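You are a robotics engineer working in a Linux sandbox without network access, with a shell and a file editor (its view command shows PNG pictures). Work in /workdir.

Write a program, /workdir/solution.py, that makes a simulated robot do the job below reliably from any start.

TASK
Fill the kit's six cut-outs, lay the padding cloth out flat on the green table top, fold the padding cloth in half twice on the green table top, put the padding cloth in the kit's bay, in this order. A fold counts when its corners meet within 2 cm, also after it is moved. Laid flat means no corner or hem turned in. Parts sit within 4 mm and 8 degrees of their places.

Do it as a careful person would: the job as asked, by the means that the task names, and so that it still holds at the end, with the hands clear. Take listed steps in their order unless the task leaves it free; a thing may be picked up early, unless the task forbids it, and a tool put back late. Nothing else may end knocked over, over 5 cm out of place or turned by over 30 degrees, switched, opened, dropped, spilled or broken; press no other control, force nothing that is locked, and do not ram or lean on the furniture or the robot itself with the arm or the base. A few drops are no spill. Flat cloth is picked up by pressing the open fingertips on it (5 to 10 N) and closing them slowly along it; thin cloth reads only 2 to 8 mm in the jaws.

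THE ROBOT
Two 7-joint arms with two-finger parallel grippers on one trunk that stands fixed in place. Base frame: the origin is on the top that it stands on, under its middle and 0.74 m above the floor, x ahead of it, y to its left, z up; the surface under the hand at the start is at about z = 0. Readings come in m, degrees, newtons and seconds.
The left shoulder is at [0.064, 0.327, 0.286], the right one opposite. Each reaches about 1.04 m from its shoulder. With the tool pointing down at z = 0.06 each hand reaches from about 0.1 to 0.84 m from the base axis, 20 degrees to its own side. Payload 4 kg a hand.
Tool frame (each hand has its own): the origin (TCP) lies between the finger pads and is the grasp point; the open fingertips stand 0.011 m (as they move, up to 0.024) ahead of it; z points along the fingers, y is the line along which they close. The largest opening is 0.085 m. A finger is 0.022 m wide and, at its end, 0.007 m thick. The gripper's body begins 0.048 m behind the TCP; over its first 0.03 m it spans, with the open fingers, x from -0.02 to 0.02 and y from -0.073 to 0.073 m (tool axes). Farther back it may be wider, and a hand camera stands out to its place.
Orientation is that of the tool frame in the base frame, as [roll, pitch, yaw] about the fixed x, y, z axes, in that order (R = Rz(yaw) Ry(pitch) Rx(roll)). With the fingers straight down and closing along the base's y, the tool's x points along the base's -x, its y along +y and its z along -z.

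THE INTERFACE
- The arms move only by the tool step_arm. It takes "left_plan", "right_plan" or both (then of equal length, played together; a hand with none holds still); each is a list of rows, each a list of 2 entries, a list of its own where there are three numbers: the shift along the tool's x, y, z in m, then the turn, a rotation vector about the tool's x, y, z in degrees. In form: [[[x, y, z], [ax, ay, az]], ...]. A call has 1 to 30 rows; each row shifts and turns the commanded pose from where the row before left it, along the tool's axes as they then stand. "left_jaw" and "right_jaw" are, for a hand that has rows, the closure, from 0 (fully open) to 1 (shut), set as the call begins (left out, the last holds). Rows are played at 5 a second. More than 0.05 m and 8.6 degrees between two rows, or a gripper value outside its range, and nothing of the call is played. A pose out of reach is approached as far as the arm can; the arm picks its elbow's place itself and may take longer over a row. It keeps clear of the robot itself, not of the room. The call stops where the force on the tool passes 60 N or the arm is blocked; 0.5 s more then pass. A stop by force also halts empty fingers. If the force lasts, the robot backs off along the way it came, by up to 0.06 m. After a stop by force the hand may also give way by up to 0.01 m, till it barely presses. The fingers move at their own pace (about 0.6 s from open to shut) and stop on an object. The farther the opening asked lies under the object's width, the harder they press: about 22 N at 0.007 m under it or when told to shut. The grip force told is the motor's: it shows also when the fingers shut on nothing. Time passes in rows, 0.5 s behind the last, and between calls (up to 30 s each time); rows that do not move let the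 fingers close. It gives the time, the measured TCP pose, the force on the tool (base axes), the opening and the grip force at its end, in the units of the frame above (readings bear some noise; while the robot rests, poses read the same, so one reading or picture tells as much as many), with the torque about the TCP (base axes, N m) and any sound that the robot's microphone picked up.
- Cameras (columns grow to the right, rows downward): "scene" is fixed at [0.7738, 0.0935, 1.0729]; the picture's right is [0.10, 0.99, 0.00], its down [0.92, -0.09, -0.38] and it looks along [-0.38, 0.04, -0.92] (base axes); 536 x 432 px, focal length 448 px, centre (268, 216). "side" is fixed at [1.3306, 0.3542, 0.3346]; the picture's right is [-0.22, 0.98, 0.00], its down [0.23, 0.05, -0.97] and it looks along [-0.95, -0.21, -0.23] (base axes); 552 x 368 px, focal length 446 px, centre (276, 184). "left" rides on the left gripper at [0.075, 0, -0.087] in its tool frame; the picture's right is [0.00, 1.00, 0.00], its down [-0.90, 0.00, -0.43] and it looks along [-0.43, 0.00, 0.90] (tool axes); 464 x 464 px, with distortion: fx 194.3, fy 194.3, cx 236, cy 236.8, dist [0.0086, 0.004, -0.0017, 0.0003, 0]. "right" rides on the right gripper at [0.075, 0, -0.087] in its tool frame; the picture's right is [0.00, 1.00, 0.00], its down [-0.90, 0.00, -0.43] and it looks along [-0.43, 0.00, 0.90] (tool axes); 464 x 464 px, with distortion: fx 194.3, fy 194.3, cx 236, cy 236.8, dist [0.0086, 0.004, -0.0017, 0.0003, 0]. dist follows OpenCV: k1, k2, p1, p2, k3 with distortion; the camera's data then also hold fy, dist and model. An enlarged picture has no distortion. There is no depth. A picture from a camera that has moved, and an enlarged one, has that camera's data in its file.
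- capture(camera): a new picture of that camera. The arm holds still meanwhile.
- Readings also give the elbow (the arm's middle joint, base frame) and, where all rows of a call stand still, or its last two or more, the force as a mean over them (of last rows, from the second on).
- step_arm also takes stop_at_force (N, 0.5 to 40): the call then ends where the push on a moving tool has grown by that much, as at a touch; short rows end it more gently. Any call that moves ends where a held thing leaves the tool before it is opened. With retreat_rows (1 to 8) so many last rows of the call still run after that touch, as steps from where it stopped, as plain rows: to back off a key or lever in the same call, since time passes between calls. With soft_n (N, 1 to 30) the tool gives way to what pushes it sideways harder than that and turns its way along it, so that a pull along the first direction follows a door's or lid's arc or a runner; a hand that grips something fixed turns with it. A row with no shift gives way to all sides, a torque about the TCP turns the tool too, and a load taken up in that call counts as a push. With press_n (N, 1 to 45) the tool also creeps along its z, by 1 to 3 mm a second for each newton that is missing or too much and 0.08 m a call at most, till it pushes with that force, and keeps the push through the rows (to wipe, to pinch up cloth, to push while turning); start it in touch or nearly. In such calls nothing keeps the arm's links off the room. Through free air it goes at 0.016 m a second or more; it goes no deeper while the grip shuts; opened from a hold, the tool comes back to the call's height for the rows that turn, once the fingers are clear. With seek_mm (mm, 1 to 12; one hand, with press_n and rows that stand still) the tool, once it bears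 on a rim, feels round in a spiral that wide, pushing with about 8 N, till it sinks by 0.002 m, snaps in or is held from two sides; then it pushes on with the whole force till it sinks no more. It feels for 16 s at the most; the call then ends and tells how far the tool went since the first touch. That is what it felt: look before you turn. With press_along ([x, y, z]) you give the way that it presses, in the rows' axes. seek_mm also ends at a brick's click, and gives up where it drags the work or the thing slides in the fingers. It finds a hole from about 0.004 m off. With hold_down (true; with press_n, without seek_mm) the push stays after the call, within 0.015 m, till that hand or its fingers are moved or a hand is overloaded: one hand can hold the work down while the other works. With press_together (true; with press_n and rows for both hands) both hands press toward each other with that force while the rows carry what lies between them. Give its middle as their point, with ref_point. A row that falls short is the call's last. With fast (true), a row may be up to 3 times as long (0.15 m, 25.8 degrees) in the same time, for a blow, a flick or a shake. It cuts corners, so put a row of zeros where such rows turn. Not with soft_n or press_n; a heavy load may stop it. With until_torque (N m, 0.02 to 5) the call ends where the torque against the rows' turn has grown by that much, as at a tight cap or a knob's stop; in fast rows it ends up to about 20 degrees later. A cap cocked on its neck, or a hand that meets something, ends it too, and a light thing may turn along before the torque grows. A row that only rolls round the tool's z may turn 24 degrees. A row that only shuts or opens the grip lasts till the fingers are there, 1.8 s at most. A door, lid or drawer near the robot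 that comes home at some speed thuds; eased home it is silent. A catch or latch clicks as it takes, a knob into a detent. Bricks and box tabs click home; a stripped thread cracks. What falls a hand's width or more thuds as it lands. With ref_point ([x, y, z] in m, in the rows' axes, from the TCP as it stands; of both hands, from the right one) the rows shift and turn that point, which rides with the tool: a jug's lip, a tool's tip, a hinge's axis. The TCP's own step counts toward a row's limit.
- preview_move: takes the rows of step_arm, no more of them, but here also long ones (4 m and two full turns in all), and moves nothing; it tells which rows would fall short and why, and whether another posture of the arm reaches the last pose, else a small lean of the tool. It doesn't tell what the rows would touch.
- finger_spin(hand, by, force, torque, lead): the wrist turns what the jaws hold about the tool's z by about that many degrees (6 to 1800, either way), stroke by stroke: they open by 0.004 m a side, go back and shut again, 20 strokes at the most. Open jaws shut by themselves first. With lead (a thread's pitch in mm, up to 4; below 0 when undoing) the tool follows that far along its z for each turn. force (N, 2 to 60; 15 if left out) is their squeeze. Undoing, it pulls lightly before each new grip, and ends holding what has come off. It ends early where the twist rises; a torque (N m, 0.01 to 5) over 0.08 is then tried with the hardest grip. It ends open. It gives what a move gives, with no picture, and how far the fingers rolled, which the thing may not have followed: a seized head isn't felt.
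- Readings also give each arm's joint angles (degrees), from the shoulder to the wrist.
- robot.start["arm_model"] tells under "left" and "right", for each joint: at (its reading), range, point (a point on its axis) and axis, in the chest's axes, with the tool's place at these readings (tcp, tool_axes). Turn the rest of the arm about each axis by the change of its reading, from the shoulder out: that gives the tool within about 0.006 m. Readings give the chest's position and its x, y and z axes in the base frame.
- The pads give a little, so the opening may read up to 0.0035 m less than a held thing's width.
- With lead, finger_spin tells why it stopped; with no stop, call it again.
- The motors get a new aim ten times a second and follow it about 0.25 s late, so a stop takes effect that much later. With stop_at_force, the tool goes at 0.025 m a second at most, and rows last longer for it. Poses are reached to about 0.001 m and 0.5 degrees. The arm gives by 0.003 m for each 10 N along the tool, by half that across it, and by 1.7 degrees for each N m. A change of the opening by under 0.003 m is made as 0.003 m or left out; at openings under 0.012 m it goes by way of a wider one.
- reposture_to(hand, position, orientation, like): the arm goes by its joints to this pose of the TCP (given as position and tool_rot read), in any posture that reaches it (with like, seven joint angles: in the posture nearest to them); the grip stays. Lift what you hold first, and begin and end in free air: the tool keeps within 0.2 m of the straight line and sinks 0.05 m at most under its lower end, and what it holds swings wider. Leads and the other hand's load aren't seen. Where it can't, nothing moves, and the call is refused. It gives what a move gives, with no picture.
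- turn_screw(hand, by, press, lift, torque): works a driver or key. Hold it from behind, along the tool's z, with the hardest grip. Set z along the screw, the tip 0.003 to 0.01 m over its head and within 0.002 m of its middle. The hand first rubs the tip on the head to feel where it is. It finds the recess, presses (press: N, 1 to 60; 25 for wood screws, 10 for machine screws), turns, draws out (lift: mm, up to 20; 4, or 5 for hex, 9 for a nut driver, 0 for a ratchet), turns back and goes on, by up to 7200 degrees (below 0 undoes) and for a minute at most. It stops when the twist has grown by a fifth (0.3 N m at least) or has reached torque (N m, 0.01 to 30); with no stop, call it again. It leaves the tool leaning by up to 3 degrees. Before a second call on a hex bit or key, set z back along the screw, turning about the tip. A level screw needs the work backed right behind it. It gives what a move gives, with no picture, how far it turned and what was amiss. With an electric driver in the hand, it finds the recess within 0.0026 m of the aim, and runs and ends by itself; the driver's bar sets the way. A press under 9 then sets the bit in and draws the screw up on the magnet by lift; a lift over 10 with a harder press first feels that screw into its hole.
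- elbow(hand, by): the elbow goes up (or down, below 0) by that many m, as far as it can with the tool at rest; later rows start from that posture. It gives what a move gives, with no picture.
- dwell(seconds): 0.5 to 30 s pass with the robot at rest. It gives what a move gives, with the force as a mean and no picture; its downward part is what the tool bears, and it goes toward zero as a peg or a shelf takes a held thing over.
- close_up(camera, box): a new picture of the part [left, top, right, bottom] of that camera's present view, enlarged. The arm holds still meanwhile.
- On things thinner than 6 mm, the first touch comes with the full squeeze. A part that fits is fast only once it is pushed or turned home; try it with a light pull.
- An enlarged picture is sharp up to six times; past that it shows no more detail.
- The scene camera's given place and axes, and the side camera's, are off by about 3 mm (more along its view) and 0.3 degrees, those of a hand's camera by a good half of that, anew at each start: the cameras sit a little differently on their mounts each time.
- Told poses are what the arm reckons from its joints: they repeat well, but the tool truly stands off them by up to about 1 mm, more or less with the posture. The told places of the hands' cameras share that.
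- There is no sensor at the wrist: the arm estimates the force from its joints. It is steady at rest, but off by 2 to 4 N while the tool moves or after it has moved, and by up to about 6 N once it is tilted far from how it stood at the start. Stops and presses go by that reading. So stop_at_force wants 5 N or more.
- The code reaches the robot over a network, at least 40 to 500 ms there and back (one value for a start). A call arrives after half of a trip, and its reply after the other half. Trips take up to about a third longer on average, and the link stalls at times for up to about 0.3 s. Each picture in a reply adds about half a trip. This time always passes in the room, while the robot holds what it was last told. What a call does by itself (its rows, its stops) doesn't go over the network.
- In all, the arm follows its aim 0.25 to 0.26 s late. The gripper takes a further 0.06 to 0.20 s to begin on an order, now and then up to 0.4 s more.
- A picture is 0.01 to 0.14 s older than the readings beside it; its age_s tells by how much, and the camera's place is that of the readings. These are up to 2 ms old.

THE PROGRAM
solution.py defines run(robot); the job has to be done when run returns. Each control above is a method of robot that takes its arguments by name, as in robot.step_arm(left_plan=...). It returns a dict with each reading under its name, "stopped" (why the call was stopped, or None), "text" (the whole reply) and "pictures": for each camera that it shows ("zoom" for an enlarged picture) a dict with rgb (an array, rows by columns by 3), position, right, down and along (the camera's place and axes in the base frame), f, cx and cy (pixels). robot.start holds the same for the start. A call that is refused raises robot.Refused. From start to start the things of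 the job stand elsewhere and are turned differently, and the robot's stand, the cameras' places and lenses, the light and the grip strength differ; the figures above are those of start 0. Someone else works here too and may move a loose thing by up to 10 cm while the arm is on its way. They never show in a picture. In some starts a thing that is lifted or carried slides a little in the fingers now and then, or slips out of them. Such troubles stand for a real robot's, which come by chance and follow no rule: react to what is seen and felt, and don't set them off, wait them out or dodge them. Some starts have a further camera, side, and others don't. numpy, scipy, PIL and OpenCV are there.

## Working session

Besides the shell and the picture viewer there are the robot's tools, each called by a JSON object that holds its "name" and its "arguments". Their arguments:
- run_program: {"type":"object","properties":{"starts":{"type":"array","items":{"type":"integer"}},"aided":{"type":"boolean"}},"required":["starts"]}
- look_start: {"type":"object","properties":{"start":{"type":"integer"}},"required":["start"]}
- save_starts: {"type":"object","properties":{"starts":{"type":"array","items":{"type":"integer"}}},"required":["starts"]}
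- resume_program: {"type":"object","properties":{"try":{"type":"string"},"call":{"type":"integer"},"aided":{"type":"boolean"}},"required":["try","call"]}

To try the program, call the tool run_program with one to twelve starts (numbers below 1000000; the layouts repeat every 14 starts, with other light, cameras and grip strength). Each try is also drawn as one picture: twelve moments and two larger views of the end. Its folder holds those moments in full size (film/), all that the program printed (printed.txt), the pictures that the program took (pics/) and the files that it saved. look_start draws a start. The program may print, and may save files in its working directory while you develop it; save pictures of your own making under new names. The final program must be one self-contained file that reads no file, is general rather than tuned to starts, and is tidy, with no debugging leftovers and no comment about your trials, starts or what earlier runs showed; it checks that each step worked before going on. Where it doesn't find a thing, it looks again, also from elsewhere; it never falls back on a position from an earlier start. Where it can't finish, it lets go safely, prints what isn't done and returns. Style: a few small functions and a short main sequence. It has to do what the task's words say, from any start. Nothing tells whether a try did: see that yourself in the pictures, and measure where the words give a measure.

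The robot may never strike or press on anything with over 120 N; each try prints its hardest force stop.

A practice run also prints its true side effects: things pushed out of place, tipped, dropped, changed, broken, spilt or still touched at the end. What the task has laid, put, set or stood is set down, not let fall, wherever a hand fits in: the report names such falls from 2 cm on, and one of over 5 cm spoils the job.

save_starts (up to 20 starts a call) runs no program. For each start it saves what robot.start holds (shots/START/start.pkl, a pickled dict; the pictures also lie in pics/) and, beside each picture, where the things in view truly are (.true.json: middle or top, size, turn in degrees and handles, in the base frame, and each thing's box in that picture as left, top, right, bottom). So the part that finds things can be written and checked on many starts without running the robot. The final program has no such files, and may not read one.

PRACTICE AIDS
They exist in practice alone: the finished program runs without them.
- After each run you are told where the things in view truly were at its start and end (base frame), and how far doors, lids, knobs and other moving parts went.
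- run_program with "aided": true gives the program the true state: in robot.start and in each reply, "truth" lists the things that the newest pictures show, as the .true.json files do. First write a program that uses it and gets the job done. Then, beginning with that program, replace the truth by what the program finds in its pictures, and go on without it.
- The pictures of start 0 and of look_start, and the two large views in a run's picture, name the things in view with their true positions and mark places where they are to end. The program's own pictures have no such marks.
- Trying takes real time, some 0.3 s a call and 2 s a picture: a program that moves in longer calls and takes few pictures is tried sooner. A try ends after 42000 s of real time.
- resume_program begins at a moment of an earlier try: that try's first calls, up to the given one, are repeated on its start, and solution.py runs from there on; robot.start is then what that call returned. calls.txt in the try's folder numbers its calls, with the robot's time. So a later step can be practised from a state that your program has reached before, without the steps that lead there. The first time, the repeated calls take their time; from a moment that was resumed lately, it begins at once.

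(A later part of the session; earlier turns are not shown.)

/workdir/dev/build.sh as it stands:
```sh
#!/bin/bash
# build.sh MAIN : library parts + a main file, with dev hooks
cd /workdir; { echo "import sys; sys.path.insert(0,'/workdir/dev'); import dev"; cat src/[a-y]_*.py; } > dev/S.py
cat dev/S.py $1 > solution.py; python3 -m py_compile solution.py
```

```bash
cd /workdir; ls src dev | head -80; wc -l src/*.py; cat dev/bv.sh; cat dev/final.sh; cat dev/x0.py
```

```text
dev:
S.py
__pycache__
_v.py
aided_parts.py
build.sh
bv.sh
cl.py
counter
dev.py
final.sh
flip.py
last.sh
lib.py
m1.png
m2.png
mont.py
old_e_cloth.py
sm.sh
src_080
src_086
t1.py
t10.py
t11.py
t12.py
t13.py
t14.py
t15.py
t16.py
t17.py
t18.py
t19.py
t2.py
t20.py
t3.py
t4.py
t5.py
t6.py
t7.py
t8.py
t9.py
vw.py
x0.py
x1.py
x10.py
x11.py
x12.py
x13.py
x14.py
x15.py
x16.py
x17.py
x18.py
x19.py
x2.py
x20.py
x21.py
x22.py
x23.py
x24.py
x25.py
x26.py
x27.py
x28.py
x29.py
x3.py
x4.py
x5.py
x6.py
x7.py
x8.py
x9.py
xm.py
zm.sh

src:
a_core.py
b_eyes.py
c_kit.py
d_fill.py
  213 src/a_core.py
  167 src/b_eyes.py
  188 src/c_kit.py
  208 src/d_fill.py
  132 src/e_shape.py
  131 src/f_hands.py
  206 src/g_spread.py
   99 src/h_fold.py
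   53 src/i_main.py
 1397 total
#!/bin/bash
# bv.sh MAIN "assignments"
cd /workdir; (cat $1; echo "$2") > dev/_v.py; dev/build.sh dev/_v.py
#!/bin/bash
# final.sh : the self-contained program without dev hooks
cd /workdir; cat src/[a-y]_*.py | grep -v '#dev$' > solution.py; python3 -m py_compile solution.py; grep -n 'dev\b' solution.py; wc -l solution.py
```

```bash
cd /workdir; cat src/a_core.py src/b_eyes.py
```

```text
"""Fill the kit's cut-outs, spread the padding cloth, fold it twice and put it in the bay."""
import contextlib
import itertools
from collections import namedtuple

import cv2
import numpy as np
from scipy.optimize import least_squares
from scipy.spatial.transform import Rotation

SIDE = {"left": 1, "right": -1}
FULL_GAP = 0.085
OTHER = {"left": "right", "right": "left"}
STILL = [[0, 0, 0], [0, 0, 0]]

# A hand's pose: TCP place, yaw (the camera is on the side yaw + 180, the jaws close along
# yaw + 90) and tilt (the way the wrist leans, in degrees; None leans only as reach needs).
Pose = namedtuple("Pose", "xy z yaw tilt", defaults=(None, None))


class Failed(Exception):
    """A step of the job could not be done."""


# ---------------------------------------------------------------- geometry

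def unit(degrees):
    return np.array([np.cos(np.radians(degrees)), np.sin(np.radians(degrees))])


def heading(vector):
    return np.degrees(np.arctan2(vector[1], vector[0]))


def length(vectors):
    return np.linalg.norm(vectors, axis=-1)


def cross(a, b):
    return a[..., 0] * b[..., 1] - a[..., 1] * b[..., 0]


def wrap(angle, centre=0, period=360):
    return (angle - centre + period / 2) % period - period / 2 + centre


def turned(points, degrees):
    return np.asarray(points, float) @ np.array([unit(degrees), unit(degrees + 90)])


def raised(points, z):
    points = np.asarray(points, float)
    return np.concatenate([points, np.full(points.shape[:-1] + (1,), z)], -1)


def tool_rotation(yaw, tilt=(0, 0)):
    upright = Rotation.from_euler("xyz", [180, 0, 180 + yaw], degrees=True)
    return Rotation.from_rotvec([-tilt[1], tilt[0], 0], degrees=True) * upright


def shoulder(hand):
    return np.array([0.064, 0.327 * SIDE[hand]])


def reach(hand, xy):
    return length(xy - shoulder(hand))


def easy_yaw(hand, xy):
    """The yaw at which the wrist joint is in the middle of its range."""
    return heading(xy - shoulder(hand)) + 180


def fitting_yaw(hand, xy, yaw, period=360):
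    return wrap(yaw, easy_yaw(hand, xy), period)


def strain(hand, xy, yaw):
    """A cost that grows as a yaw nears the end of the wrist's range."""
    turn = abs(yaw - easy_yaw(hand, xy))
    return turn / 100 + max(turn - 125, 0) / 5 + max(turn - 155, 0) * 3


def needed_tilt(hand, xy, z, way=None):
    """The smallest lean of the tool, along a way or else to the shoulder, that lets the arm get there."""
    upper, fore, tool = 0.421, 0.315, 0.31
    way = unit(easy_yaw(hand, xy) if way is None else way)
    for lean in sorted(range(-50, 51), key=abs):
        wrist = xy + tool * np.sin(np.radians(lean)) * way
        out, up = reach(hand, wrist), z + tool * np.cos(np.radians(lean)) - 0.286
        span = np.hypot(out, up)
        if 0.262 < span < 0.715:
            opening = np.arccos((upper ** 2 + span ** 2 - fore ** 2) / (2 * upper * span))
            lift = np.degrees(np.arctan2(out, up) - opening)
            bend = np.degrees(np.arccos((span ** 2 - upper ** 2 - fore ** 2) / (2 * upper * fore)))
            if lift > 8 and 180 - lift - bend - lean * way @ unit(easy_yaw(hand, wrist)) < 110:
                return lean * way
    return np.zeros(2)


def leans(hands, poses):
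    """The tilts for hands that move together: as reach needs, the left one away from the right when they are close."""
    apart = np.subtract(poses[0].xy, poses[-1].xy)
    way = heading(apart) + 90 if 0 < length(apart) < 0.3 else None
    splay = 11 * unit(heading(apart)) * (0 < length(apart) < 0.16)
    return [needed_tilt(hand, pose.xy, pose.z, way) + side * splay * (hand == "left")
            for hand, pose, side in zip(hands, poses, (1, -1))]


# ---------------------------------------------------------------- arms

class Arms:
    """Moves the hands through poses and keeps the latest readings."""

    def __init__(self, robot):
        self.robot = robot
        self.reading = robot.start

    def call(self, control, **arguments):
        reply = getattr(self.robot, control)(**arguments)
        if "left_position" in reply:
            self.reading = reply
        dev.called(self, control, reply)  #dev
        return reply

    def gap(self, hand):
        return self.reading[hand + "_finger_gap"]

    def force(self, hand):
        return np.array(self.reading[hand + "_wrist_force"])

    def pose(self, hand):
        """The measured pose, its yaw counted as the wrist joint is wound."""
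        x, y, z = self.reading[hand + "_position"]
        rotation = Rotation.from_euler("xyz", self.reading[hand + "_tool_rot"], degrees=True)
        spin = (rotation * tool_rotation(0).inv()).as_quat()
        wound = easy_yaw(hand, (x, y)) - SIDE[hand] * self.reading[hand + "_joint angles"][6]
        yaw = wrap(np.degrees(2 * np.arctan2(spin[2], spin[3])), wound)
        lean = (rotation * tool_rotation(yaw).inv()).as_rotvec(degrees=True)
        return Pose(np.array([x, y]), z, yaw, np.array([lean[1], -lean[0]]))

    def rows(self, paths, step, turn):
        """Rows that take the hands through their lists of poses together."""
        now = {hand: np.hstack(self.pose(hand)) for hand in paths}
        plans = {hand + "_plan": [] for hand in paths}
        for poses in zip(*paths.values()):
            goals = {hand: np.hstack([xy, z, now[hand][3] if yaw is None else yaw, lean if tilt is None else tilt])
                     for hand, (xy, z, yaw, tilt), lean in zip(paths, poses, leans(paths, poses))}
            changes = np.array([goals[hand] - now[hand] for hand in paths])
            count = 1 + int(max(length(changes[:, :3]).max() / step, length(changes[:, 3:]).max() / turn))
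            for hand, change in zip(paths, changes):
                rotations = [tool_rotation(state[3], state[4:])
                             for state in np.linspace(now[hand], goals[hand], count + 1)]
                plans[hand + "_plan"] += [[a.inv().apply(change[:3] / count).tolist(),
                                           (a.inv() * b).as_rotvec(degrees=True).tolist()]
                                          for a, b in zip(rotations, rotations[1:])]
            now = goals
        return plans

    def move(self, paths, step=0.045, turn=8, settle=0, gap=None, **options):
        """Takes each hand through its list of poses; tells whether all arrived."""
        plans = {name: plan + [STILL] * settle for name, plan in self.rows(paths, step, turn).items()}
        if gap is not None:
            options.update({hand + "_jaw": 1 - gap / FULL_GAP for hand in paths})
        for first in range(0, max(map(len, plans.values())), 30):
            part = {name: plan[first:first + 30] for name, plan in plans.items()}
            if self.call("step_arm", **part, **options)["stopped"]:
                return False
        dev.short(self, paths)  #dev
        return all(length(np.hstack(self.pose(hand))[:3] - np.hstack(path[-1][:2])) < 0.014
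                   for hand, path in paths.items())

    def go(self, hand, *path, **options):
        return self.move({hand: path}, **options)

    def can(self, paths):
        """Whether the hands would get through their poses."""
        reply = self.call("preview_move", **self.rows(paths, 0.3, 60))
        dev.log("preview", reply["text"][:150])  #dev
        return not any("fall short" in key for key in reply)

    def grip(self, hands, gap, rows=3, **options):
        """Sets the jaws while the hands stand still."""
        for hand in hands:
            options.update({hand + "_plan": [STILL] * rows, hand + "_jaw": 1 - gap / FULL_GAP})
        return self.call("step_arm", **options)

    def rise(self, hands, z, **options):
        poses = {hand: self.pose(hand) for hand in hands}
        return self.move({hand: [Pose(pose.xy, max(pose.z, z))] for hand, pose in poses.items()}, **options)

    def travel(self, hand, goal, *rest, **options):
        """Goes to a pose on an arc round the shoulder, which a straight line may pass too near."""
        here = self.pose(hand)
        ends = [(easy_yaw(hand, xy), reach(hand, xy), z, here.yaw if yaw is None else yaw)
                for xy, z, yaw, _ in (here, goal)]
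        arc = np.linspace(*ends, 2 + int(abs(ends[1][0] - ends[0][0]) / 25))[1:-1]
        path = [Pose(shoulder(hand) - max(out, 0.29) * unit(angle), z, yaw) for angle, out, z, yaw in arc]
        return self.go(hand, *path, goal, *rest, **options)

    def park(self, hand, swing=20):
        """Takes a hand up and aside, and unwinds its arm if that is in an awkward posture."""
        spot, pose = shoulder(hand) + 0.52 * unit(SIDE[hand] * swing), self.pose(hand)
        outside = shoulder(hand) - max(reach(hand, pose.xy), 0.34) * unit(easy_yaw(hand, pose.xy))
        if length(pose.xy - spot) > 0.01:
            self.go(hand, Pose(pose.xy, max(pose.z, 0.13)), Pose(outside, max(pose.z, 0.3)))
            self.travel(hand, Pose(spot, 0.36, 180))
        joints = self.reading[hand + "_joint angles"]
        if joints[1] < 3 or abs(joints[2]) > 50 or length(self.pose(hand).xy - spot) > 0.02:
            dev.log("reposture", hand, joints)  #dev
            with contextlib.suppress(self.robot.Refused):
                self.call("reposture_to", hand=hand, position=[*spot.tolist(), 0.36],
                          orientation=[180, 0, 0], like=[-swing, 30, 0, 90, 0, 70, swing])


# ---------------------------------------------------------------- pictures

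CAMERA = (0.075, 0, -0.087)


class Picture:
    """A camera picture with its place in the room; colours are relative to the table's green."""

    def __init__(self, data, green=1.0):
        self.rgb = (np.asarray(data["rgb"], np.float32) + 2) / np.float32(green)
        self.position = np.array(data["position"])
        self.axes = np.array([data["right"], data["down"], data["along"]]).T
        self.focal = np.array([data["f"], data.get("fy") or data["f"]])
        self.centre = np.array([data["cx"], data["cy"]])
        self.dist = data.get("dist")

    def pixels(self, points):
        seen = (np.asarray(points, float) - self.position) @ self.axes
        flat = seen[..., :2] / np.maximum(seen[..., 2:], 1e-3)
        if self.dist is not None:
            k1, k2, p1, p2, k3 = self.dist
            x, y = np.clip(flat[..., 0], -3, 3), np.clip(flat[..., 1], -3, 3)
            r = x * x + y * y
            scale = 1 + r * (k1 + r * (k2 + r * k3))
            flat = np.stack([x * scale + 2 * p1 * x * y + p2 * (r + 2 * x * x),
                             y * scale + 2 * p2 * x * y + p1 * (r + 2 * y * y)], -1)
        return self.centre + self.focal * flat

    def colours(self, points, blur=0.8):
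        """The log colours at a grid of points; NaN where the picture does not show them."""
        uv = np.clip(self.pixels(points), -9, 9999).astype(np.float32)
        image = np.log(cv2.GaussianBlur(self.rgb, (0, 0), blur))
        return cv2.remap(image, uv[..., 0], uv[..., 1], cv2.INTER_LINEAR, borderValue=[np.nan] * 3)


class Plan:
    """A picture redrawn as seen from above, on a level plane; rows run along y, columns along x."""

    def __init__(self, picture, centre, half, cell, z=0.0):
        self.cell, self.z = cell, z
        steps = np.arange(-round(half / cell), round(half / cell) + 1) * cell
        self.xy = np.asarray(centre) + np.dstack(np.meshgrid(steps, steps))
        red, green, blue = np.moveaxis(picture.colours(raised(self.xy, z)), -1, 0)
        self.seen = np.isfinite(green)
        self.light, self.red, self.blue = green, red - green, blue - green

    def mask(self, colour):
        red, blue = self.red, self.blue
        return {"green": (abs(red) < 0.16) & (abs(blue) < 0.2),
                "orange": (red > 0.78) & (blue < -0.3),
                "red": (red > 0.7) & (blue > -0.3),
                "pink": (red > 0.42) & (blue > -0.15),
                "yellow": (red > 0.25) & (red < 0.78) & (blue < -0.22),
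                "grey": (red > 0.1) & (red < 0.5) & (abs(blue - 0.15) < 0.2) & (self.light > -0.5),
                "blue": (blue > 0.35) & (red < 0.25)}[colour]

    def disc(self, radius):
        size = 2 * round(radius / self.cell) + 1
        return cv2.getStructuringElement(cv2.MORPH_ELLIPSE, (size, size))

    def grown(self, mask, by):
        return cv2.dilate(mask.astype(np.uint8), self.disc(by)) > 0

    def blobs(self, mask, bridge):
        """The mask's connected patches, largest first, with gaps up to bridge closed."""
        closed = cv2.morphologyEx(mask.astype(np.uint8), cv2.MORPH_CLOSE, self.disc(bridge / 2))
        _, labels, stats, _ = cv2.connectedComponentsWithStats(closed)
        return [labels == 1 + i for i in np.argsort(-stats[1:, 4])[:40]]

    def matches(self, feature, shapes, yaws, margin=0.002):
        """Yields the score, place and yaw of each match of some (polygon, value) pairs, best first."""
        radius = max(length(shape).max() for shape, _ in shapes)
        size = int(np.ceil((radius + margin) / self.cell))
        feature = np.nan_to_num(feature.astype(np.float32))
        feature += np.float32(0.01) * (np.indices(feature.shape).sum(0) % 2)
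        best, best_yaw = -1, 0
        for yaw in yaws:
            drawing = np.zeros((2 * size + 1,) * 2, np.float32)
            for shape, value in shapes:
                corners = np.round((turned(shape, yaw) / self.cell + size) * 16).astype(np.int32)
                cv2.fillPoly(drawing, [corners], value, shift=4)
            scores = cv2.matchTemplate(feature, cv2.GaussianBlur(drawing, (0, 0), 1), cv2.TM_CCOEFF_NORMED)
            best, best_yaw = np.maximum(best, scores), np.where(scores > best, yaw, best_yaw)
        places = self.xy[size:-size, size:-size]
        while True:
            cell = np.unravel_index(best.argmax(), best.shape)
            yield best[cell], places[cell], best_yaw[cell]
            best[length(places - places[cell]) < 1.5 * radius] = -1

    def within(self, polygon):
        corners = np.round((polygon - self.xy[0, 0]) / self.cell).astype(np.int32)
        return cv2.fillPoly(np.zeros(self.seen.shape, np.uint8), [corners], 1) > 0


class Rig(Arms):
    """The arms together with the cameras on their hands."""

    def __init__(self, robot):
        super().__init__(robot)
        self.green = {}
        self.bias = {hand: np.zeros(2) for hand in SIDE}

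    def picture(self, hand, point=None, radius=None):
        """A hand camera's whole view, or an enlargement of what lies round a point."""
        pose = self.pose(hand)
        rotation = tool_rotation(pose.yaw, pose.tilt)
        if point is None:
            data = self.call("capture", camera=hand)["pictures"][hand]
        else:
            x, y, z = (rotation.inv().apply(point + raised(circle(radius), 0) - raised(pose.xy, pose.z)) - CAMERA).T
            rim = (236, 236.8) + 194.3 * (np.array([y, -0.903 * x - 0.43 * z]) / np.maximum(0.903 * z - 0.43 * x, 0.03)).T
            frame = np.r_[np.clip(rim.min(0), 0, 424), np.clip(rim.max(0), 40, 464)]
            data = self.call("close_up", camera=hand, box=frame.tolist())["pictures"]["zoom"]
        picture = Picture(data, self.green.get(hand, 1.0))
        picture.position -= raised(turned(self.bias[hand], pose.yaw), 0)
        return picture

    def look(self, hand, point, yaw, radius, above=0.072, aside=0.0, step=0.045):
        """Brings a hand's camera over a point and takes an enlarged picture of it."""
        there = Pose(point[:2] + (0.055 - aside) * unit(yaw), point[2] + above, yaw)
        if length(np.hstack(self.pose(hand))[:4] - np.hstack(there[:3])) > 0.002:
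            self.travel(hand, there, step=step, settle=1)
        self.balance(hand)
        return self.picture(hand, point, radius)

    def balance(self, hand):
        """Learns how a camera sees the table's green; tells whether that is known."""
        if hand not in self.green:
            rgb = cv2.GaussianBlur(self.picture(hand).rgb, (0, 0), 1.5).reshape(-1, 3)
            green = (rgb[:, 0] < 0.9 * rgb[:, 1]) & (rgb[:, 2] < rgb[:, 1]) & (rgb[:, 1] > 25)
            if green.mean() > 0.03:
                self.green[hand] = np.median(rgb[green], 0)
        return hand in self.green


def edge_samples(polygon, spacing=0.002):
    """Points along a counter-clockwise polygon's sides, and the outward normals there."""
    points, normals = [], []
    for start, end in zip(polygon, np.roll(polygon, -1, 0)):
        count = max(round(length(end - start) / spacing) - 1, 1)
        points += list(np.linspace(start, end, count + 2)[1:-1])
        normals += [unit(heading(end - start) - 90)] * count
    return np.array(points), np.array(normals)


def fit_edges(picture, edges, xy, yaw, top, foot, faint):
    """Shifts and turns an upright shape onto its outline; also tells the share of it that fits."""
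    for span in (0.004, 0.0022, 0.0022):
        arms, normals = turned(edges[0], yaw), turned(edges[1], yaw)
        facing = np.sum((picture.position[:2] - xy - arms) * normals, 1) > 0
        offsets = np.arange(span, -span, -0.0001)
        grid = np.concatenate([(xy + arms)[:, None] + offsets[:, None] * normals[:, None],
                               np.where(facing, foot, top)[:, None, None] + 0 * offsets[:, None]], 2)
        colours = np.nan_to_num(picture.colours(grid, blur=1.3))
        change = length(colours[:, 6:] - colours[:, :-6])
        peaks = (change[:, 1:-1] >= change[:, :-2]) & (change[:, 1:-1] > change[:, 2:])
        peaks &= change[:, 1:-1] > np.maximum(faint * change.max(1, keepdims=True), 0.09)
        found, out = peaks.any(1), offsets[4 + peaks.argmax(1)]
        moves = np.c_[normals, cross(arms, normals) / 0.03, np.ones(len(out))]
        model = np.vstack([moves[found], np.diag([0.01, 0.01, 0.3, 1])])
        wanted = np.r_[out[found], 0, 0, 0, 0] * 1000
        shift = least_squares(lambda p: model @ p - wanted, np.zeros(4),
                              loss="cauchy", f_scale=span * 120).x / 1000
        xy, yaw = xy + shift[:2], yaw + np.degrees(shift[2] / 0.03)
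    return xy, yaw, np.mean(found & (abs(moves @ shift - out) < 0.0007))
```

```bash
cd /workdir; cat src/e_shape.py src/f_hands.py
```

```text
# ---------------------------------------------------------------- seeing the cloth

CLOTH, SPACING = 0.314, 0.002
Corner = namedtuple("Corner", "tip behind ahead angle index")
Work = namedtuple("Work", "xy yaw edge tray")


def trace(picture, centre, half):
    """The largest patch of cloth in a picture, as evenly spaced points counter-clockwise round it."""
    plan = Plan(picture, centre, half, 0.001 if half < 0.35 else 0.002, 0.002)
    cloth = cv2.morphologyEx(plan.mask("yellow").astype(np.uint8), cv2.MORPH_OPEN, plan.disc(0.002))
    for blob in plan.blobs(cloth, 0.006)[:5]:
        border = plan.grown(blob, 0.012) & ~blob
        if blob.sum() * plan.cell ** 2 < 0.003 or (plan.mask("green") | plan.mask("blue"))[border].mean() < 0.25:
            continue
        column, row = max(cv2.findContours(blob.astype(np.uint8), 0, 1)[0], key=len)[::-1, 0].T
        ring = plan.xy[row, column]
        ring = np.mean([np.roll(ring, shift, 0) for shift in (-1, 0, 1)], 0)
        run = np.r_[0, np.cumsum(length(np.diff(ring, axis=0)))]
        return np.array([np.interp(np.arange(0, run[-1], SPACING), run, each) for each in ring.T]).T
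    return None


def area(outline):
    return cross(outline, np.roll(outline, -1, 0)).sum() / 2


def middle(outline):
    return np.array(cv2.minEnclosingCircle(outline.astype(np.float32) * 1000)[0]) / 1000


def fit_line(points):
    """A point on the line through some points, and its direction from the first to the last."""
    dx, dy, x, y = cv2.fitLine(np.float32(points) * 1000, cv2.DIST_HUBER, 0, 0.01, 0.001).ravel()
    way = np.array([dx, dy], float)
    return np.array([x, y], float) / 1000, way * np.sign(way @ (points[-1] - points[0]))


def meet(first, second):
    return first[0] + first[1] * cross(second[0] - first[0], second[1]) / cross(first[1], second[1])


def corners(outline):
    """The outline's pointed places, each with the directions of the edges that leave it."""
    behind, ahead = np.roll(outline, 12, 0) - outline, np.roll(outline, -12, 0) - outline
    angles = (heading(behind.T) - heading(ahead.T)) % 360
    found = []
    for index in np.flatnonzero(angles < 135):
        if angles[index] == np.roll(angles, 8 - index)[:17].min():
            lines = [fit_line(outline[(index + way * np.arange(4, 21)) % len(outline)]) for way in (-1, 1)]
            angle = (heading(lines[0][1]) - heading(lines[1][1])) % 360
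            if 20 < angle < 140:
                tip = meet(*lines) if length(meet(*lines) - outline[index]) < 0.008 else outline[index]
                found.append(Corner(tip, lines[0][1], lines[1][1], angle, index))
    return found


def inward(corner):
    return unit(heading(corner.behind + corner.ahead))


def frame(outline):
    """The four corners, counter-clockwise, where the outline's four main sides would meet."""
    points = cv2.boxPoints(cv2.minAreaRect(np.float32(outline) * 1000)).astype(float) / 1000
    for _ in range(2):
        marks = np.sort([length(outline - point).argmin() for point in points])
        sides = np.split(np.roll(outline, -marks[0], 0), marks[1:] - marks[0])
        if min(map(len, sides)) < 10:
            break
        lines = [fit_line(side) for side in sides]
        points = np.array([meet(lines[i - 1], lines[i]) for i in range(4)])
    return points


def sides(points):
    return length(np.roll(points, -1, 0) - points)


def facing_first(points, way):
    """The four corners rolled round so that the first two are those of the side that faces a way."""
    leading = max(range(4), key=lambda i: unit(heading(points[(i + 1) % 4] - points[i]) - 90) @ unit(way))
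    return np.roll(points, -leading, 0)


def view_cloth(rig, hand, near, radius=0.27, turn=0):
    """The cloth's outline as a hand's camera sees it from above a place."""
    yaw = easy_yaw(hand, near) + turn
    picture = rig.look(hand, raised(near, 0), yaw, radius, above=1.45 * radius, aside=0.1 * radius)
    outline = trace(picture, near, radius + 0.02)
    dev.keep("cloth", c=near, half=radius + 0.02, outline=outline, green=rig.green.get(hand), hand=hand, bias=rig.bias[hand])  #dev
    return outline


def survey(rig, near, radius=0.27):
    """Clears the view and gives the cloth's outline, looking for it elsewhere if need be."""
    rig.park("right")
    rig.park("left")
    rig.grip(SIDE, 0)
    elsewhere = (trace(picture, (0.35, 0.1), 0.6) for picture in views(rig))
    for _ in range(8):
        over = shoulder("left") - np.clip(reach("left", near), 0.25, 0.62) * unit(easy_yaw("left", near))
        over[0] = max(over[0], 0.2)
        outline = view_cloth(rig, "left", over, radius)
        if outline is None:
            outline = next((each for each in elsewhere if each is not None), None)
            if outline is None:
                break
        elif length(outline - over).max() < radius - 0.02 or radius > 0.25 and length(middle(outline) - near) < 0.015:
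            return outline
        near, radius = middle(outline), 0.27
    raise Failed("the cloth was not found")


def work_place(rig, tray):
    """Where the open cloth has most room, the way along which it is laid there, and the table's edge nearby."""
    way = wrap(tray.yaw, 10, 90)
    wanted, free = 0.355 * unit(way / 3.5), False
    for turn in (-45, 45):
        picture = rig.look("left", raised(wanted, 0), easy_yaw("left", wanted) + turn, 0.6, above=0.38)
        plan = Plan(picture, wanted, 0.4, 0.004)
        free |= plan.mask("green") | plan.mask("yellow")
    taken = ~plan.blobs(free, 0.03)[0]
    square = plan.within(wanted + turned(box(-CLOTH, CLOTH, -CLOTH, CLOTH) / 2, way))
    room = cv2.distanceTransform(1 - cv2.dilate(np.uint8(taken), np.uint8(square)), cv2.DIST_L2, 5) * plan.cell
    merit = np.minimum(room, 0.045) - 0.4 * length(plan.xy - wanted)
    dev.save("room.png", np.dstack([taken * 255, room * 3000, square * 100])[::-1])  #dev
    xy = plan.xy.reshape(-1, 2)[merit.argmax()]
    out, along = np.moveaxis(turned(plan.xy - xy, 90 - tray.yaw), -1, 0)
    rim = np.median([out[~taken & (abs(along - lane) < 0.004)].max() for lane in np.linspace(-0.15, 0.1, 7)])
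    return Work(xy, way, Place(xy + turned((rim, -0.045), tray.yaw - 90), tray.yaw + 90), tray)


# ---------------------------------------------------------------- handling the cloth

PINCH, TOUCH_Z, LAID_Z, HOVER_Z, PRESS_GAP = 0.044, 0.027, 0.032, 0.11, 0.014

# Hanging cloth meets the table while the hands glide from the height top to the height bottom,
# on a run so long that its lower edge trails out and is not tucked under.
Glide = namedtuple("Glide", "top bottom run")


def stance(rig, grips, turn=0, goal=None):
    """Poses for some (place, closing direction) pairs, easy on the wrists there and after a turn."""
    options = []
    for flips in itertools.product((90, -90), repeat=len(grips)):
        poses = {hand: Pose(xy, TOUCH_Z, fitting_yaw(hand, xy, closing + flip))
                 for (hand, (xy, closing)), flip in zip(grips.items(), flips)}
        cost = sum(strain(hand, xy, yaw) + strain(hand, xy if goal is None else goal, yaw + turn)
                   for hand, (xy, _, yaw, _) in poses.items())
        if len(poses) == 2:
            cameras = [xy - CAMERA[0] * unit(yaw) for xy, _, yaw, _ in poses.values()]
            cost += np.interp(length(cameras[0] - cameras[1]), (0.08, 0.11, 0.25), (500, 2, 0))
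        options.append((cost, poses))
    return min(options, key=lambda option: option[0])[1]


def share_out(*grips):
    """Gives two (place, closing direction) pairs to the hands that are nearest to them."""
    return min(({"left": left, "right": right} for left, right in (grips, grips[::-1])),
               key=lambda option: sum(reach(hand, grip[0]) ** 2 for hand, grip in option.items()))


def come_down(rig, poses, gap):
    """Brings the fingertips just over the table, the nearer hand first; tells whether all hands got there."""
    centre = np.mean([pose.xy for pose in poses.values()], 0)
    for hand, pose in sorted(poses.items(), key=lambda item: item[1].xy[0]):
        aside = (len(poses) - 1) * max(0.11 - length(pose.xy - centre), 0) * unit(heading(pose.xy - centre))
        rig.rise([hand], HOVER_Z)
        rig.travel(hand, Pose(pose.xy + aside, (rig.pose(hand).z + HOVER_Z) / 2, pose.yaw), gap=gap)
    return (rig.move({hand: [pose._replace(z=HOVER_Z), pose._replace(z=pose.z + 0.035)] for hand, pose in poses.items()})
            and rig.move({hand: [pose] for hand, pose in poses.items()}, step=0.015))


def holding(rig, hands):
    return all(0.001 < rig.gap(hand) < 0.016 for hand in hands)


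def gather(rig, hands, width, steps, force, pinned=0):
    """Presses the open fingertips on the cloth and closes them slowly along it; the one that lies the way pinned stays put."""
    rig.grip(hands, width, rows=5, press_n=force)
    dev.log("  pressed", [(h, rig.pose(h).z, rig.force(h)[2], rig.pose(h).tilt) for h in hands])  #dev
    starts = {hand: rig.pose(hand).xy for hand in hands}
    for gap in np.linspace(width, 0.005, steps + 1)[1:]:
        rig.move({hand: [rig.pose(hand)._replace(xy=xy + (width - gap) / 2 * pinned)] for hand, xy in starts.items()},
                 settle=1, gap=gap, press_n=force)
    rig.move({hand: [rig.pose(hand)._replace(z=rig.pose(hand).z + 0.0022)] for hand in hands})
    rig.grip(hands, 0, rows=2)
    dev.log("  pinched", [(h, rig.gap(h), rig.reading[h + "_grasp_force"], rig.pose(h).z, rig.pose(h).xy, rig.pose(h).yaw) for h in hands])  #dev


def pinch(rig, poses, width=PINCH, steps=3, pinned=0):
    """Takes hold of lying cloth, trying again with a hand that gets none; tells whether all hands have it."""
    if not come_down(rig, poses, width):
        return False
    empty = list(poses)
    for force in (8, 10):
        gather(rig, empty, width, steps, force, pinned)
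        empty = [hand for hand in poses if not holding(rig, [hand])]
        if not empty:
            dev.cl("pinched")  #dev
            return True
        rig.rise(empty, TOUCH_Z + 0.012)
        rig.move({hand: [poses[hand]] for hand in empty}, step=0.003, gap=width)
    return False


def apart(rig, span, z):
    """The moves that bring the two hands to a span and a height."""
    line, centre = (rig.pose("left").xy + sign * rig.pose("right").xy for sign in (-1, 1))
    return {hand: [Pose((centre + side * span * unit(heading(line))) / 2, z)] for hand, side in SIDE.items()}


def hand_span(rig):
    return length(rig.pose("left").xy - rig.pose("right").xy)


def let_go(rig, work):
    """Lowers whatever cloth the hands hold to the table, opens them and takes them clear of it and each other."""
    hands = [hand for hand in SIDE if holding(rig, [hand])]
    if hands and min(rig.pose(hand).z for hand in hands) > 0.06:
        if hand_span(rig) > 0.4 and len(hands) == 1:
            rig.park(OTHER[hands[0]])
        together = SIDE if hand_span(rig) < 0.4 else hands
        carry(rig, together, [(work.xy, rig.pose(hands[0]).z, 0), (work.xy, 0.05, 0)], step=0.02)
    shut = [hand for hand in SIDE if rig.gap(hand) < 0.017 and rig.pose(hand).z < 0.25]
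    if shut:
        rig.grip(shut, 0.03)
    rig.rise(SIDE, HOVER_Z, step=0.02)
    if hand_span(rig) < 0.22:
        rig.move(apart(rig, 0.24, HOVER_Z + 0.02))


def carry(rig, hands, stops, **options):
    """Moves hands as one through some (place, height, turn) stops; tells whether they got there with the cloth."""
    held = {hand: rig.pose(hand) for hand in hands}
    centre = np.mean([pose.xy for pose in held.values()], 0)
    paths = {hand: [Pose(xy + turned(pose.xy - centre, turn), z, pose.yaw + turn) for xy, z, turn in stops]
             for hand, pose in held.items()}
    rig.move(paths, **options)
    return holding(rig, hands) and all(length(rig.pose(hand).xy - paths[hand][-1].xy) < 0.04 for hand in hands)


def hang(rig, goal, high, turn):
    """Lifts the cloth with both hands till it hangs, and turns it on its way to a place."""
    centre, z = (rig.pose("left").xy + rig.pose("right").xy) / 2, rig.pose("left").z
    early = min(0.3, 0.25 * high / length(goal - centre))
    stops = [(centre + (goal - centre) * early * share, max(high * share, z), 0) for share in (0.5, 1)]
    stops += [(centre + (goal - centre) * (early + (1 - early) * share), high, turn * share) for share in (0.25, 0.5, 0.75, 1)]
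    done = carry(rig, SIDE, stops, step=0.01 + high / 18, settle=4)
    dev.log("  gaps", [rig.gap(h) for h in SIDE]); dev.cl("hang"); dev.peek(rig, "side", high)  #dev
    return done


def lay(rig, turn, end, glide):
    """Hangs the held cloth, turns it, and draws it down flat up to a place."""
    way = unit(end.yaw)
    low = end.xy - 0.95 * (glide.bottom - LAID_Z) * way
    draw = [(low - glide.run * way, glide.top, 0), (low, glide.bottom, 0), (end.xy - 0.01 * way, LAID_Z + 0.012, 0), (end.xy, LAID_Z, 0)]
    done = hang(rig, draw[0][0], glide.top + 0.02, turn) and carry(rig, SIDE, draw, step=0.03, settle=1)
    dev.cl("laid")  #dev
    return done
```

```bash
cd /workdir; cat src/g_spread.py
```

```text
# ---------------------------------------------------------------- laying the cloth out flat

def tip_pose(hand, corner, over=False):
    """The pose that pinches a corner; drawn out from there, the cloth turns over or it doesn't."""
    xy = corner.tip + 0.03 * inward(corner)
    return Pose(xy, TOUCH_Z, fitting_yaw(hand, xy, heading(inward(corner)) + 180 * (not over)))


def take_up(rig, work, outline, misses, across):
    """Pinches a point that sticks out of the cloth, along its length or across it; gives the hand that has it, or None."""
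    options = []
    for corner, hand, over in itertools.product(corners(outline), SIDE, (True, False)):
        pose = tip_pose(hand, corner, over)
        room = min(length(pose.xy), *(reach(each, pose.xy) for each in SIDE), 0.12 + clearance(work.tray, pose.xy))
        cost = abs(corner.angle - 85) / 40 + (10 if across else -25) * length(corner.tip - outline.mean(0))
        cost += 30 * max(0.17 - room, 0)
        cost += 3 * abs(reach(hand, pose.xy) - 0.45) + strain(hand, pose.xy, pose.yaw) / 2 - 2 * over
        cost += 3 * sum(length(pose.xy - miss) < 0.03 for miss in misses)
        if 0.24 < reach(hand, pose.xy) < 0.72:
            options.append((cost, hand, pose))
    if not options:
        raise Failed("the cloth lies where no hand gets at it")
    _, hand, pose = min(options, key=lambda option: option[0])
    rig.park(OTHER[hand])
    dev.log("take", hand, pose.xy, pose.yaw, dev.which(pose.xy))  #dev
    if pinch(rig, {hand: pose}):
        return hand
    misses.append(pose.xy)
    return None


def draw_out(rig, work, hand):
    """Hangs the cloth from one hand and draws it along the table; gives the corner that trails."""
    lane, yaw = np.array([0, SIDE[hand]]), 180 - 90 * SIDE[hand]
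    centre = work.xy * (0.96, 0.6)
    rig.go(hand, Pose(rig.pose(hand).xy, 0.14), step=0.025)
    if not holding(rig, [hand]):
        return None
    rig.travel(hand, Pose(centre, 0.42, yaw), Pose(centre - 0.265 * lane, 0.44, yaw), step=0.035, settle=5)
    dev.log("  gap", rig.gap(hand)); dev.cl("hang"); dev.peek(rig, "side")  #dev
    if holding(rig, [hand]):
        course = (-0.26, 0.415), (0.005, 0.29), (0.245, 0.06), (0.26, 0.045)
        rig.go(hand, *[Pose(centre + along * lane, z) for along, z in course], step=0.03)
    dev.cl("drawn")  #dev
    if not holding(rig, [hand]):
        return None
    outline = view_cloth(rig, OTHER[hand], centre - 0.05 * lane, 0.2, SIDE[hand] * 45)
    found = [] if outline is None else corners(outline)
    return max(found, key=lambda corner: length(corner.tip - rig.pose(hand).xy), default=None)


def tauten(rig, longest):
    """Lifts the cloth between the hands and draws it straight, with a little slack; tells whether both still have it."""
    rig.move(apart(rig, min(hand_span(rig) - 0.02, longest), 0.1), step=0.02, settle=1)
    if holding(rig, SIDE) and hand_span(rig) < longest - 0.01 and not rig.move(apart(rig, longest, 0.1), step=0.004, stop_at_force=7):
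        rig.move(apart(rig, hand_span(rig) - 0.008, 0.1))
    dev.log("  span", hand_span(rig))  #dev
    return holding(rig, SIDE)


def unfurl(rig, work, hand):
    """Lays the cloth that a hand holds down hanging from a corner and a far hem, which leaves a whole hem free."""
    for enough in (0.35, 0.32, 0.29):
        corner = hand and draw_out(rig, work, hand)
        if not corner:
            return
        other, held = OTHER[hand], rig.pose(hand).xy
        dev.log("trailing", corner.tip, corner.angle, length(corner.tip - held), dev.which(corner.tip), [wrap(heading(w) - heading(held - corner.tip)) for w in (corner.behind, corner.ahead)])  #dev
        if length(corner.tip - held) > enough:
            xy = corner.tip + 0.062 * min(corner.behind, corner.ahead, key=lambda way: way[0])
            xy += 0.02 * unit(heading(held - xy))
            if pinch(rig, stance(rig, {other: (xy, heading(held - xy) + 90)})) and tauten(rig, 0.33):
                line = rig.pose("left").xy - rig.pose("right").xy
                lay(rig, wrap(90 - heading(line)), Place(np.array([work.xy[0] - 0.08, 0.02]), 180), Glide(0.3, 0.26, 0.08))
            return
        let_go(rig, work)
        rig.park(hand)
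        hand = other if pinch(rig, {other: tip_pose(other, corner)}) else None


def free_hem(outline, facing):
    """How unlike a whole hem the likeliest edge is, and its two corners; one that faces a way is preferred."""
    options = []
    for first, second in itertools.permutations(corners(outline), 2):
        chord = second.tip - first.tip
        between = np.roll(outline, -first.index, 0)[:(second.index - first.index) % len(outline)]
        if 0.24 < length(chord) < 0.33 and len(between) * SPACING < 0.42:
            bends = [abs(wrap(heading(way) - heading(chord))) for way in (first.ahead, -second.behind)]
            cost = (abs(first.angle - 90) + abs(second.angle - 90) + sum(bends) / 2) / 40
            cost += abs(length(chord) - 0.305) / 0.03 + abs(cross(between - first.tip, chord)).max() / 0.025
            cost += (1 - unit(heading(chord) - 90) @ facing) / 2
            options.append((cost, first, second))
    return min(options, key=lambda option: option[0], default=(np.inf, None, None))


def lay_open(rig, work, first, second):
    """Takes the cloth up by the two corners of a hem and lays it down open; gives the way its far hem faces."""
    grips = share_out(*[(corner.tip + 0.017 * (corner.ahead + corner.behind), heading(along))
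                        for corner, along in ((first, first.ahead), (second, second.behind))])
    facing = heading(second.tip - first.tip) - 90
    turn = wrap(work.yaw + 90 - heading(grips["left"][0] - grips["right"][0]))
    way = work.yaw + 180 * (abs(wrap(facing + turn - work.yaw)) > 90)
    dev.log("hem", first.tip, second.tip, first.angle, second.angle, dev.which(first.tip), dev.which(second.tip), "way", way, "turn", turn)  #dev
    end = Place(work.xy + (CLOTH / 2 - 0.017) * unit(way), way)
    if (pinch(rig, stance(rig, grips, turn, work.xy), 0.042) and tauten(rig, CLOTH - 0.045)
            and lay(rig, turn, end, Glide(0.305, 0.245, 0.12))):
        rig.grip(SIDE, 0, rows=4, press_n=4)
        wider = {hand: [Pose(rig.pose(hand).xy + 0.026 * SIDE[hand] * unit(work.yaw + 90), rig.pose(hand).z)] for hand in SIDE}
        rig.move(wider, step=0.01, gap=0.052, press_n=4)
        rig.rise(SIDE, HOVER_Z, step=0.02)
    return -unit(way)


def iron_corner(rig, hand, yaw, tip, out, missing):
    """Pins the cloth with one finger of a leaning hand while the other lifts a turned-over corner outward and lays it flat."""
    pin, stroke = np.clip(2 * missing + 0.028, 0.055, 0.09), []
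    for gap, lean in zip(np.linspace(0.012, pin - 0.02, 7), (12, 12, 12, 11, 9, 6, 0)):
        ahead = np.interp(gap, (0.02, 0.05, FULL_GAP), (0.024, 0.0215, 0.011))
        along, z = turned((gap / 2 + 0.007, ahead), lean)
        stroke.append((gap, Pose(tip + (along - pin) * out, z + 0.001, yaw, -lean * out)))
    if come_down(rig, {hand: stroke[0][1]._replace(z=TOUCH_Z + 0.002)}, stroke[0][0]):
        for gap, pose in stroke:
            rig.go(hand, pose, turn=3, settle=2, gap=gap, press_n=7)


def unroll_corner(rig, hand, yaw, tip, out, missing):
    """Rolls a turned-under corner out against the table with the fingertips, and draws it back to its place."""
    start = Pose(tip - (missing + 0.012) * out, TOUCH_Z + 0.015, yaw)
    if come_down(rig, {hand: start}, 0):
        rig.go(hand, *[Pose(start.xy - share * missing * out, TOUCH_Z + z) for share, z in ((0.4, 0.005), (2, 0))], step=0.003)
        rig.grip([hand], 0, press_n=5)
        rig.go(hand, Pose(start.xy, rig.pose(hand).z), step=0.008, press_n=3)


def mend_corner(rig, stroke, tip, centre, missing):
    """Works on a curled corner with the hand that reaches it best."""
    hand, out = min(SIDE, key=lambda each: abs(reach(each, tip) - 0.5)), heading(tip - centre)
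    rig.park(OTHER[hand])
    stroke(rig, hand, stance(rig, {hand: (tip, out)})[hand].yaw, tip, unit(out), missing)
    dev.cl(stroke.__name__ + " " + str(dev.which(tip)))  #dev
    rig.rise([hand], 0.06, step=0.012)


def stretch_hem(rig, first, second):
    """Presses on the two ends of a hem and draws them apart."""
    along = heading(second - first)
    inset = turned([(0.017, 0.015), (-0.017, 0.015)], along)
    poses = stance(rig, share_out((first + inset[0], along), (second + inset[1], along)))
    by = max(CLOTH - length(second - first), 0) + 0.012
    if come_down(rig, poses, PRESS_GAP):
        rig.grip(SIDE, PRESS_GAP, rows=4, press_n=4)
        rig.move({hand: [Pose(pose.xy + by / 2 * unit(heading(pose.xy - poses[OTHER[hand]].xy)), rig.pose(hand).z)]
                  for hand, pose in poses.items()}, step=0.004, settle=1, press_n=4)
    rig.rise(SIDE, 0.06, step=0.012)
    dev.cl("stretched %.0f" % (by * 1000))  #dev


def smooth(rig, work, outline):
    """Takes curls and bumps out of the open cloth; gives its outline and by how much that falls short of the whole square."""
    stretched, strokes = {}, np.zeros(4, int)
    while area(outline) > 0.84 * CLOTH ** 2:
        square = facing_first(frame(outline), work.yaw)
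        ends = outline[np.argmax(outline @ (square - square.mean(0)).T, 0)]
        missing, hems = length(square - ends), sides(ends)
        dev.log("frame", np.round(sides(square) * 1000), np.round(length(square[:2] - square[2:]) * 1000), "hems", np.round(hems * 1000), "missing", np.round(missing * 1000))  #dev
        curled = [i for i in np.argsort(-missing) if strokes[i] < 5 and missing[i] > (0.0125 if strokes[i] else 0.0095)]
        slack = [i for i in np.argsort(hems) if stretched.get(i, 0) + 0.004 < hems[i] < CLOTH - 0.007]
        if curled and missing.max() < 0.036 and length(square.mean(0) - work.xy) < 0.06:
            worst = curled[0]
            mend_corner(rig, (iron_corner, unroll_corner)[strokes[worst] % 2], square[worst], square.mean(0), missing[worst])
            strokes[worst] += 1
        elif slack and missing.max() < 0.02 and all(hems[i] > CLOTH - 0.02 or i in slack for i in stretched):
            stretched[slack[0]] = hems[slack[0]]
            stretch_hem(rig, ends[slack[0]], ends[(slack[0] + 1) % 4])
        else:
            return outline, max(missing.max(), 0.8 * (CLOTH - hems.min()))
        outline = survey(rig, middle(outline))
        dev.cl("survey area %.2f" % (area(outline) / CLOTH ** 2))  #dev
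    return outline, np.inf


def spread(rig, work):
    """Opens the cloth out flat and square on the table; gives its corners."""
    misses, facing, shares, tolerance, unfurled = [], unit(0) / 2, [0], 0.0115, False
    for _ in range(24):
        dev.budget(rig, Failed)  #dev
        outline = survey(rig, work.xy)
        dev.cl("SURVEY area %.2f" % (area(outline) / CLOTH ** 2))  #dev
        outline, lack = smooth(rig, work, outline)
        if lack < tolerance:
            dev.cl("FLAT calls %d" % dev.N[0])  #dev
            return frame(outline)
        tolerance = min(tolerance + 0.002 * (lack < np.inf), 0.018)
        share = area(outline) / CLOTH ** 2
        cost, first, second = free_hem(outline, facing)
        dev.log("hem cost", cost)  #dev
        if cost < 4.3 and len(shares) < 6 and share > np.clip(shares[-1] + 0.05, 0.38, 0.75):
            facing, unfurled = lay_open(rig, work, first, second), False
            shares.append(share)
        else:
            unfurl(rig, work, take_up(rig, work, outline, misses, across=unfurled and share > 0.28))
            facing, shares, unfurled = unit(0) / 2, [0], True
        let_go(rig, work)
    raise Failed("the cloth could not be laid out flat")
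```

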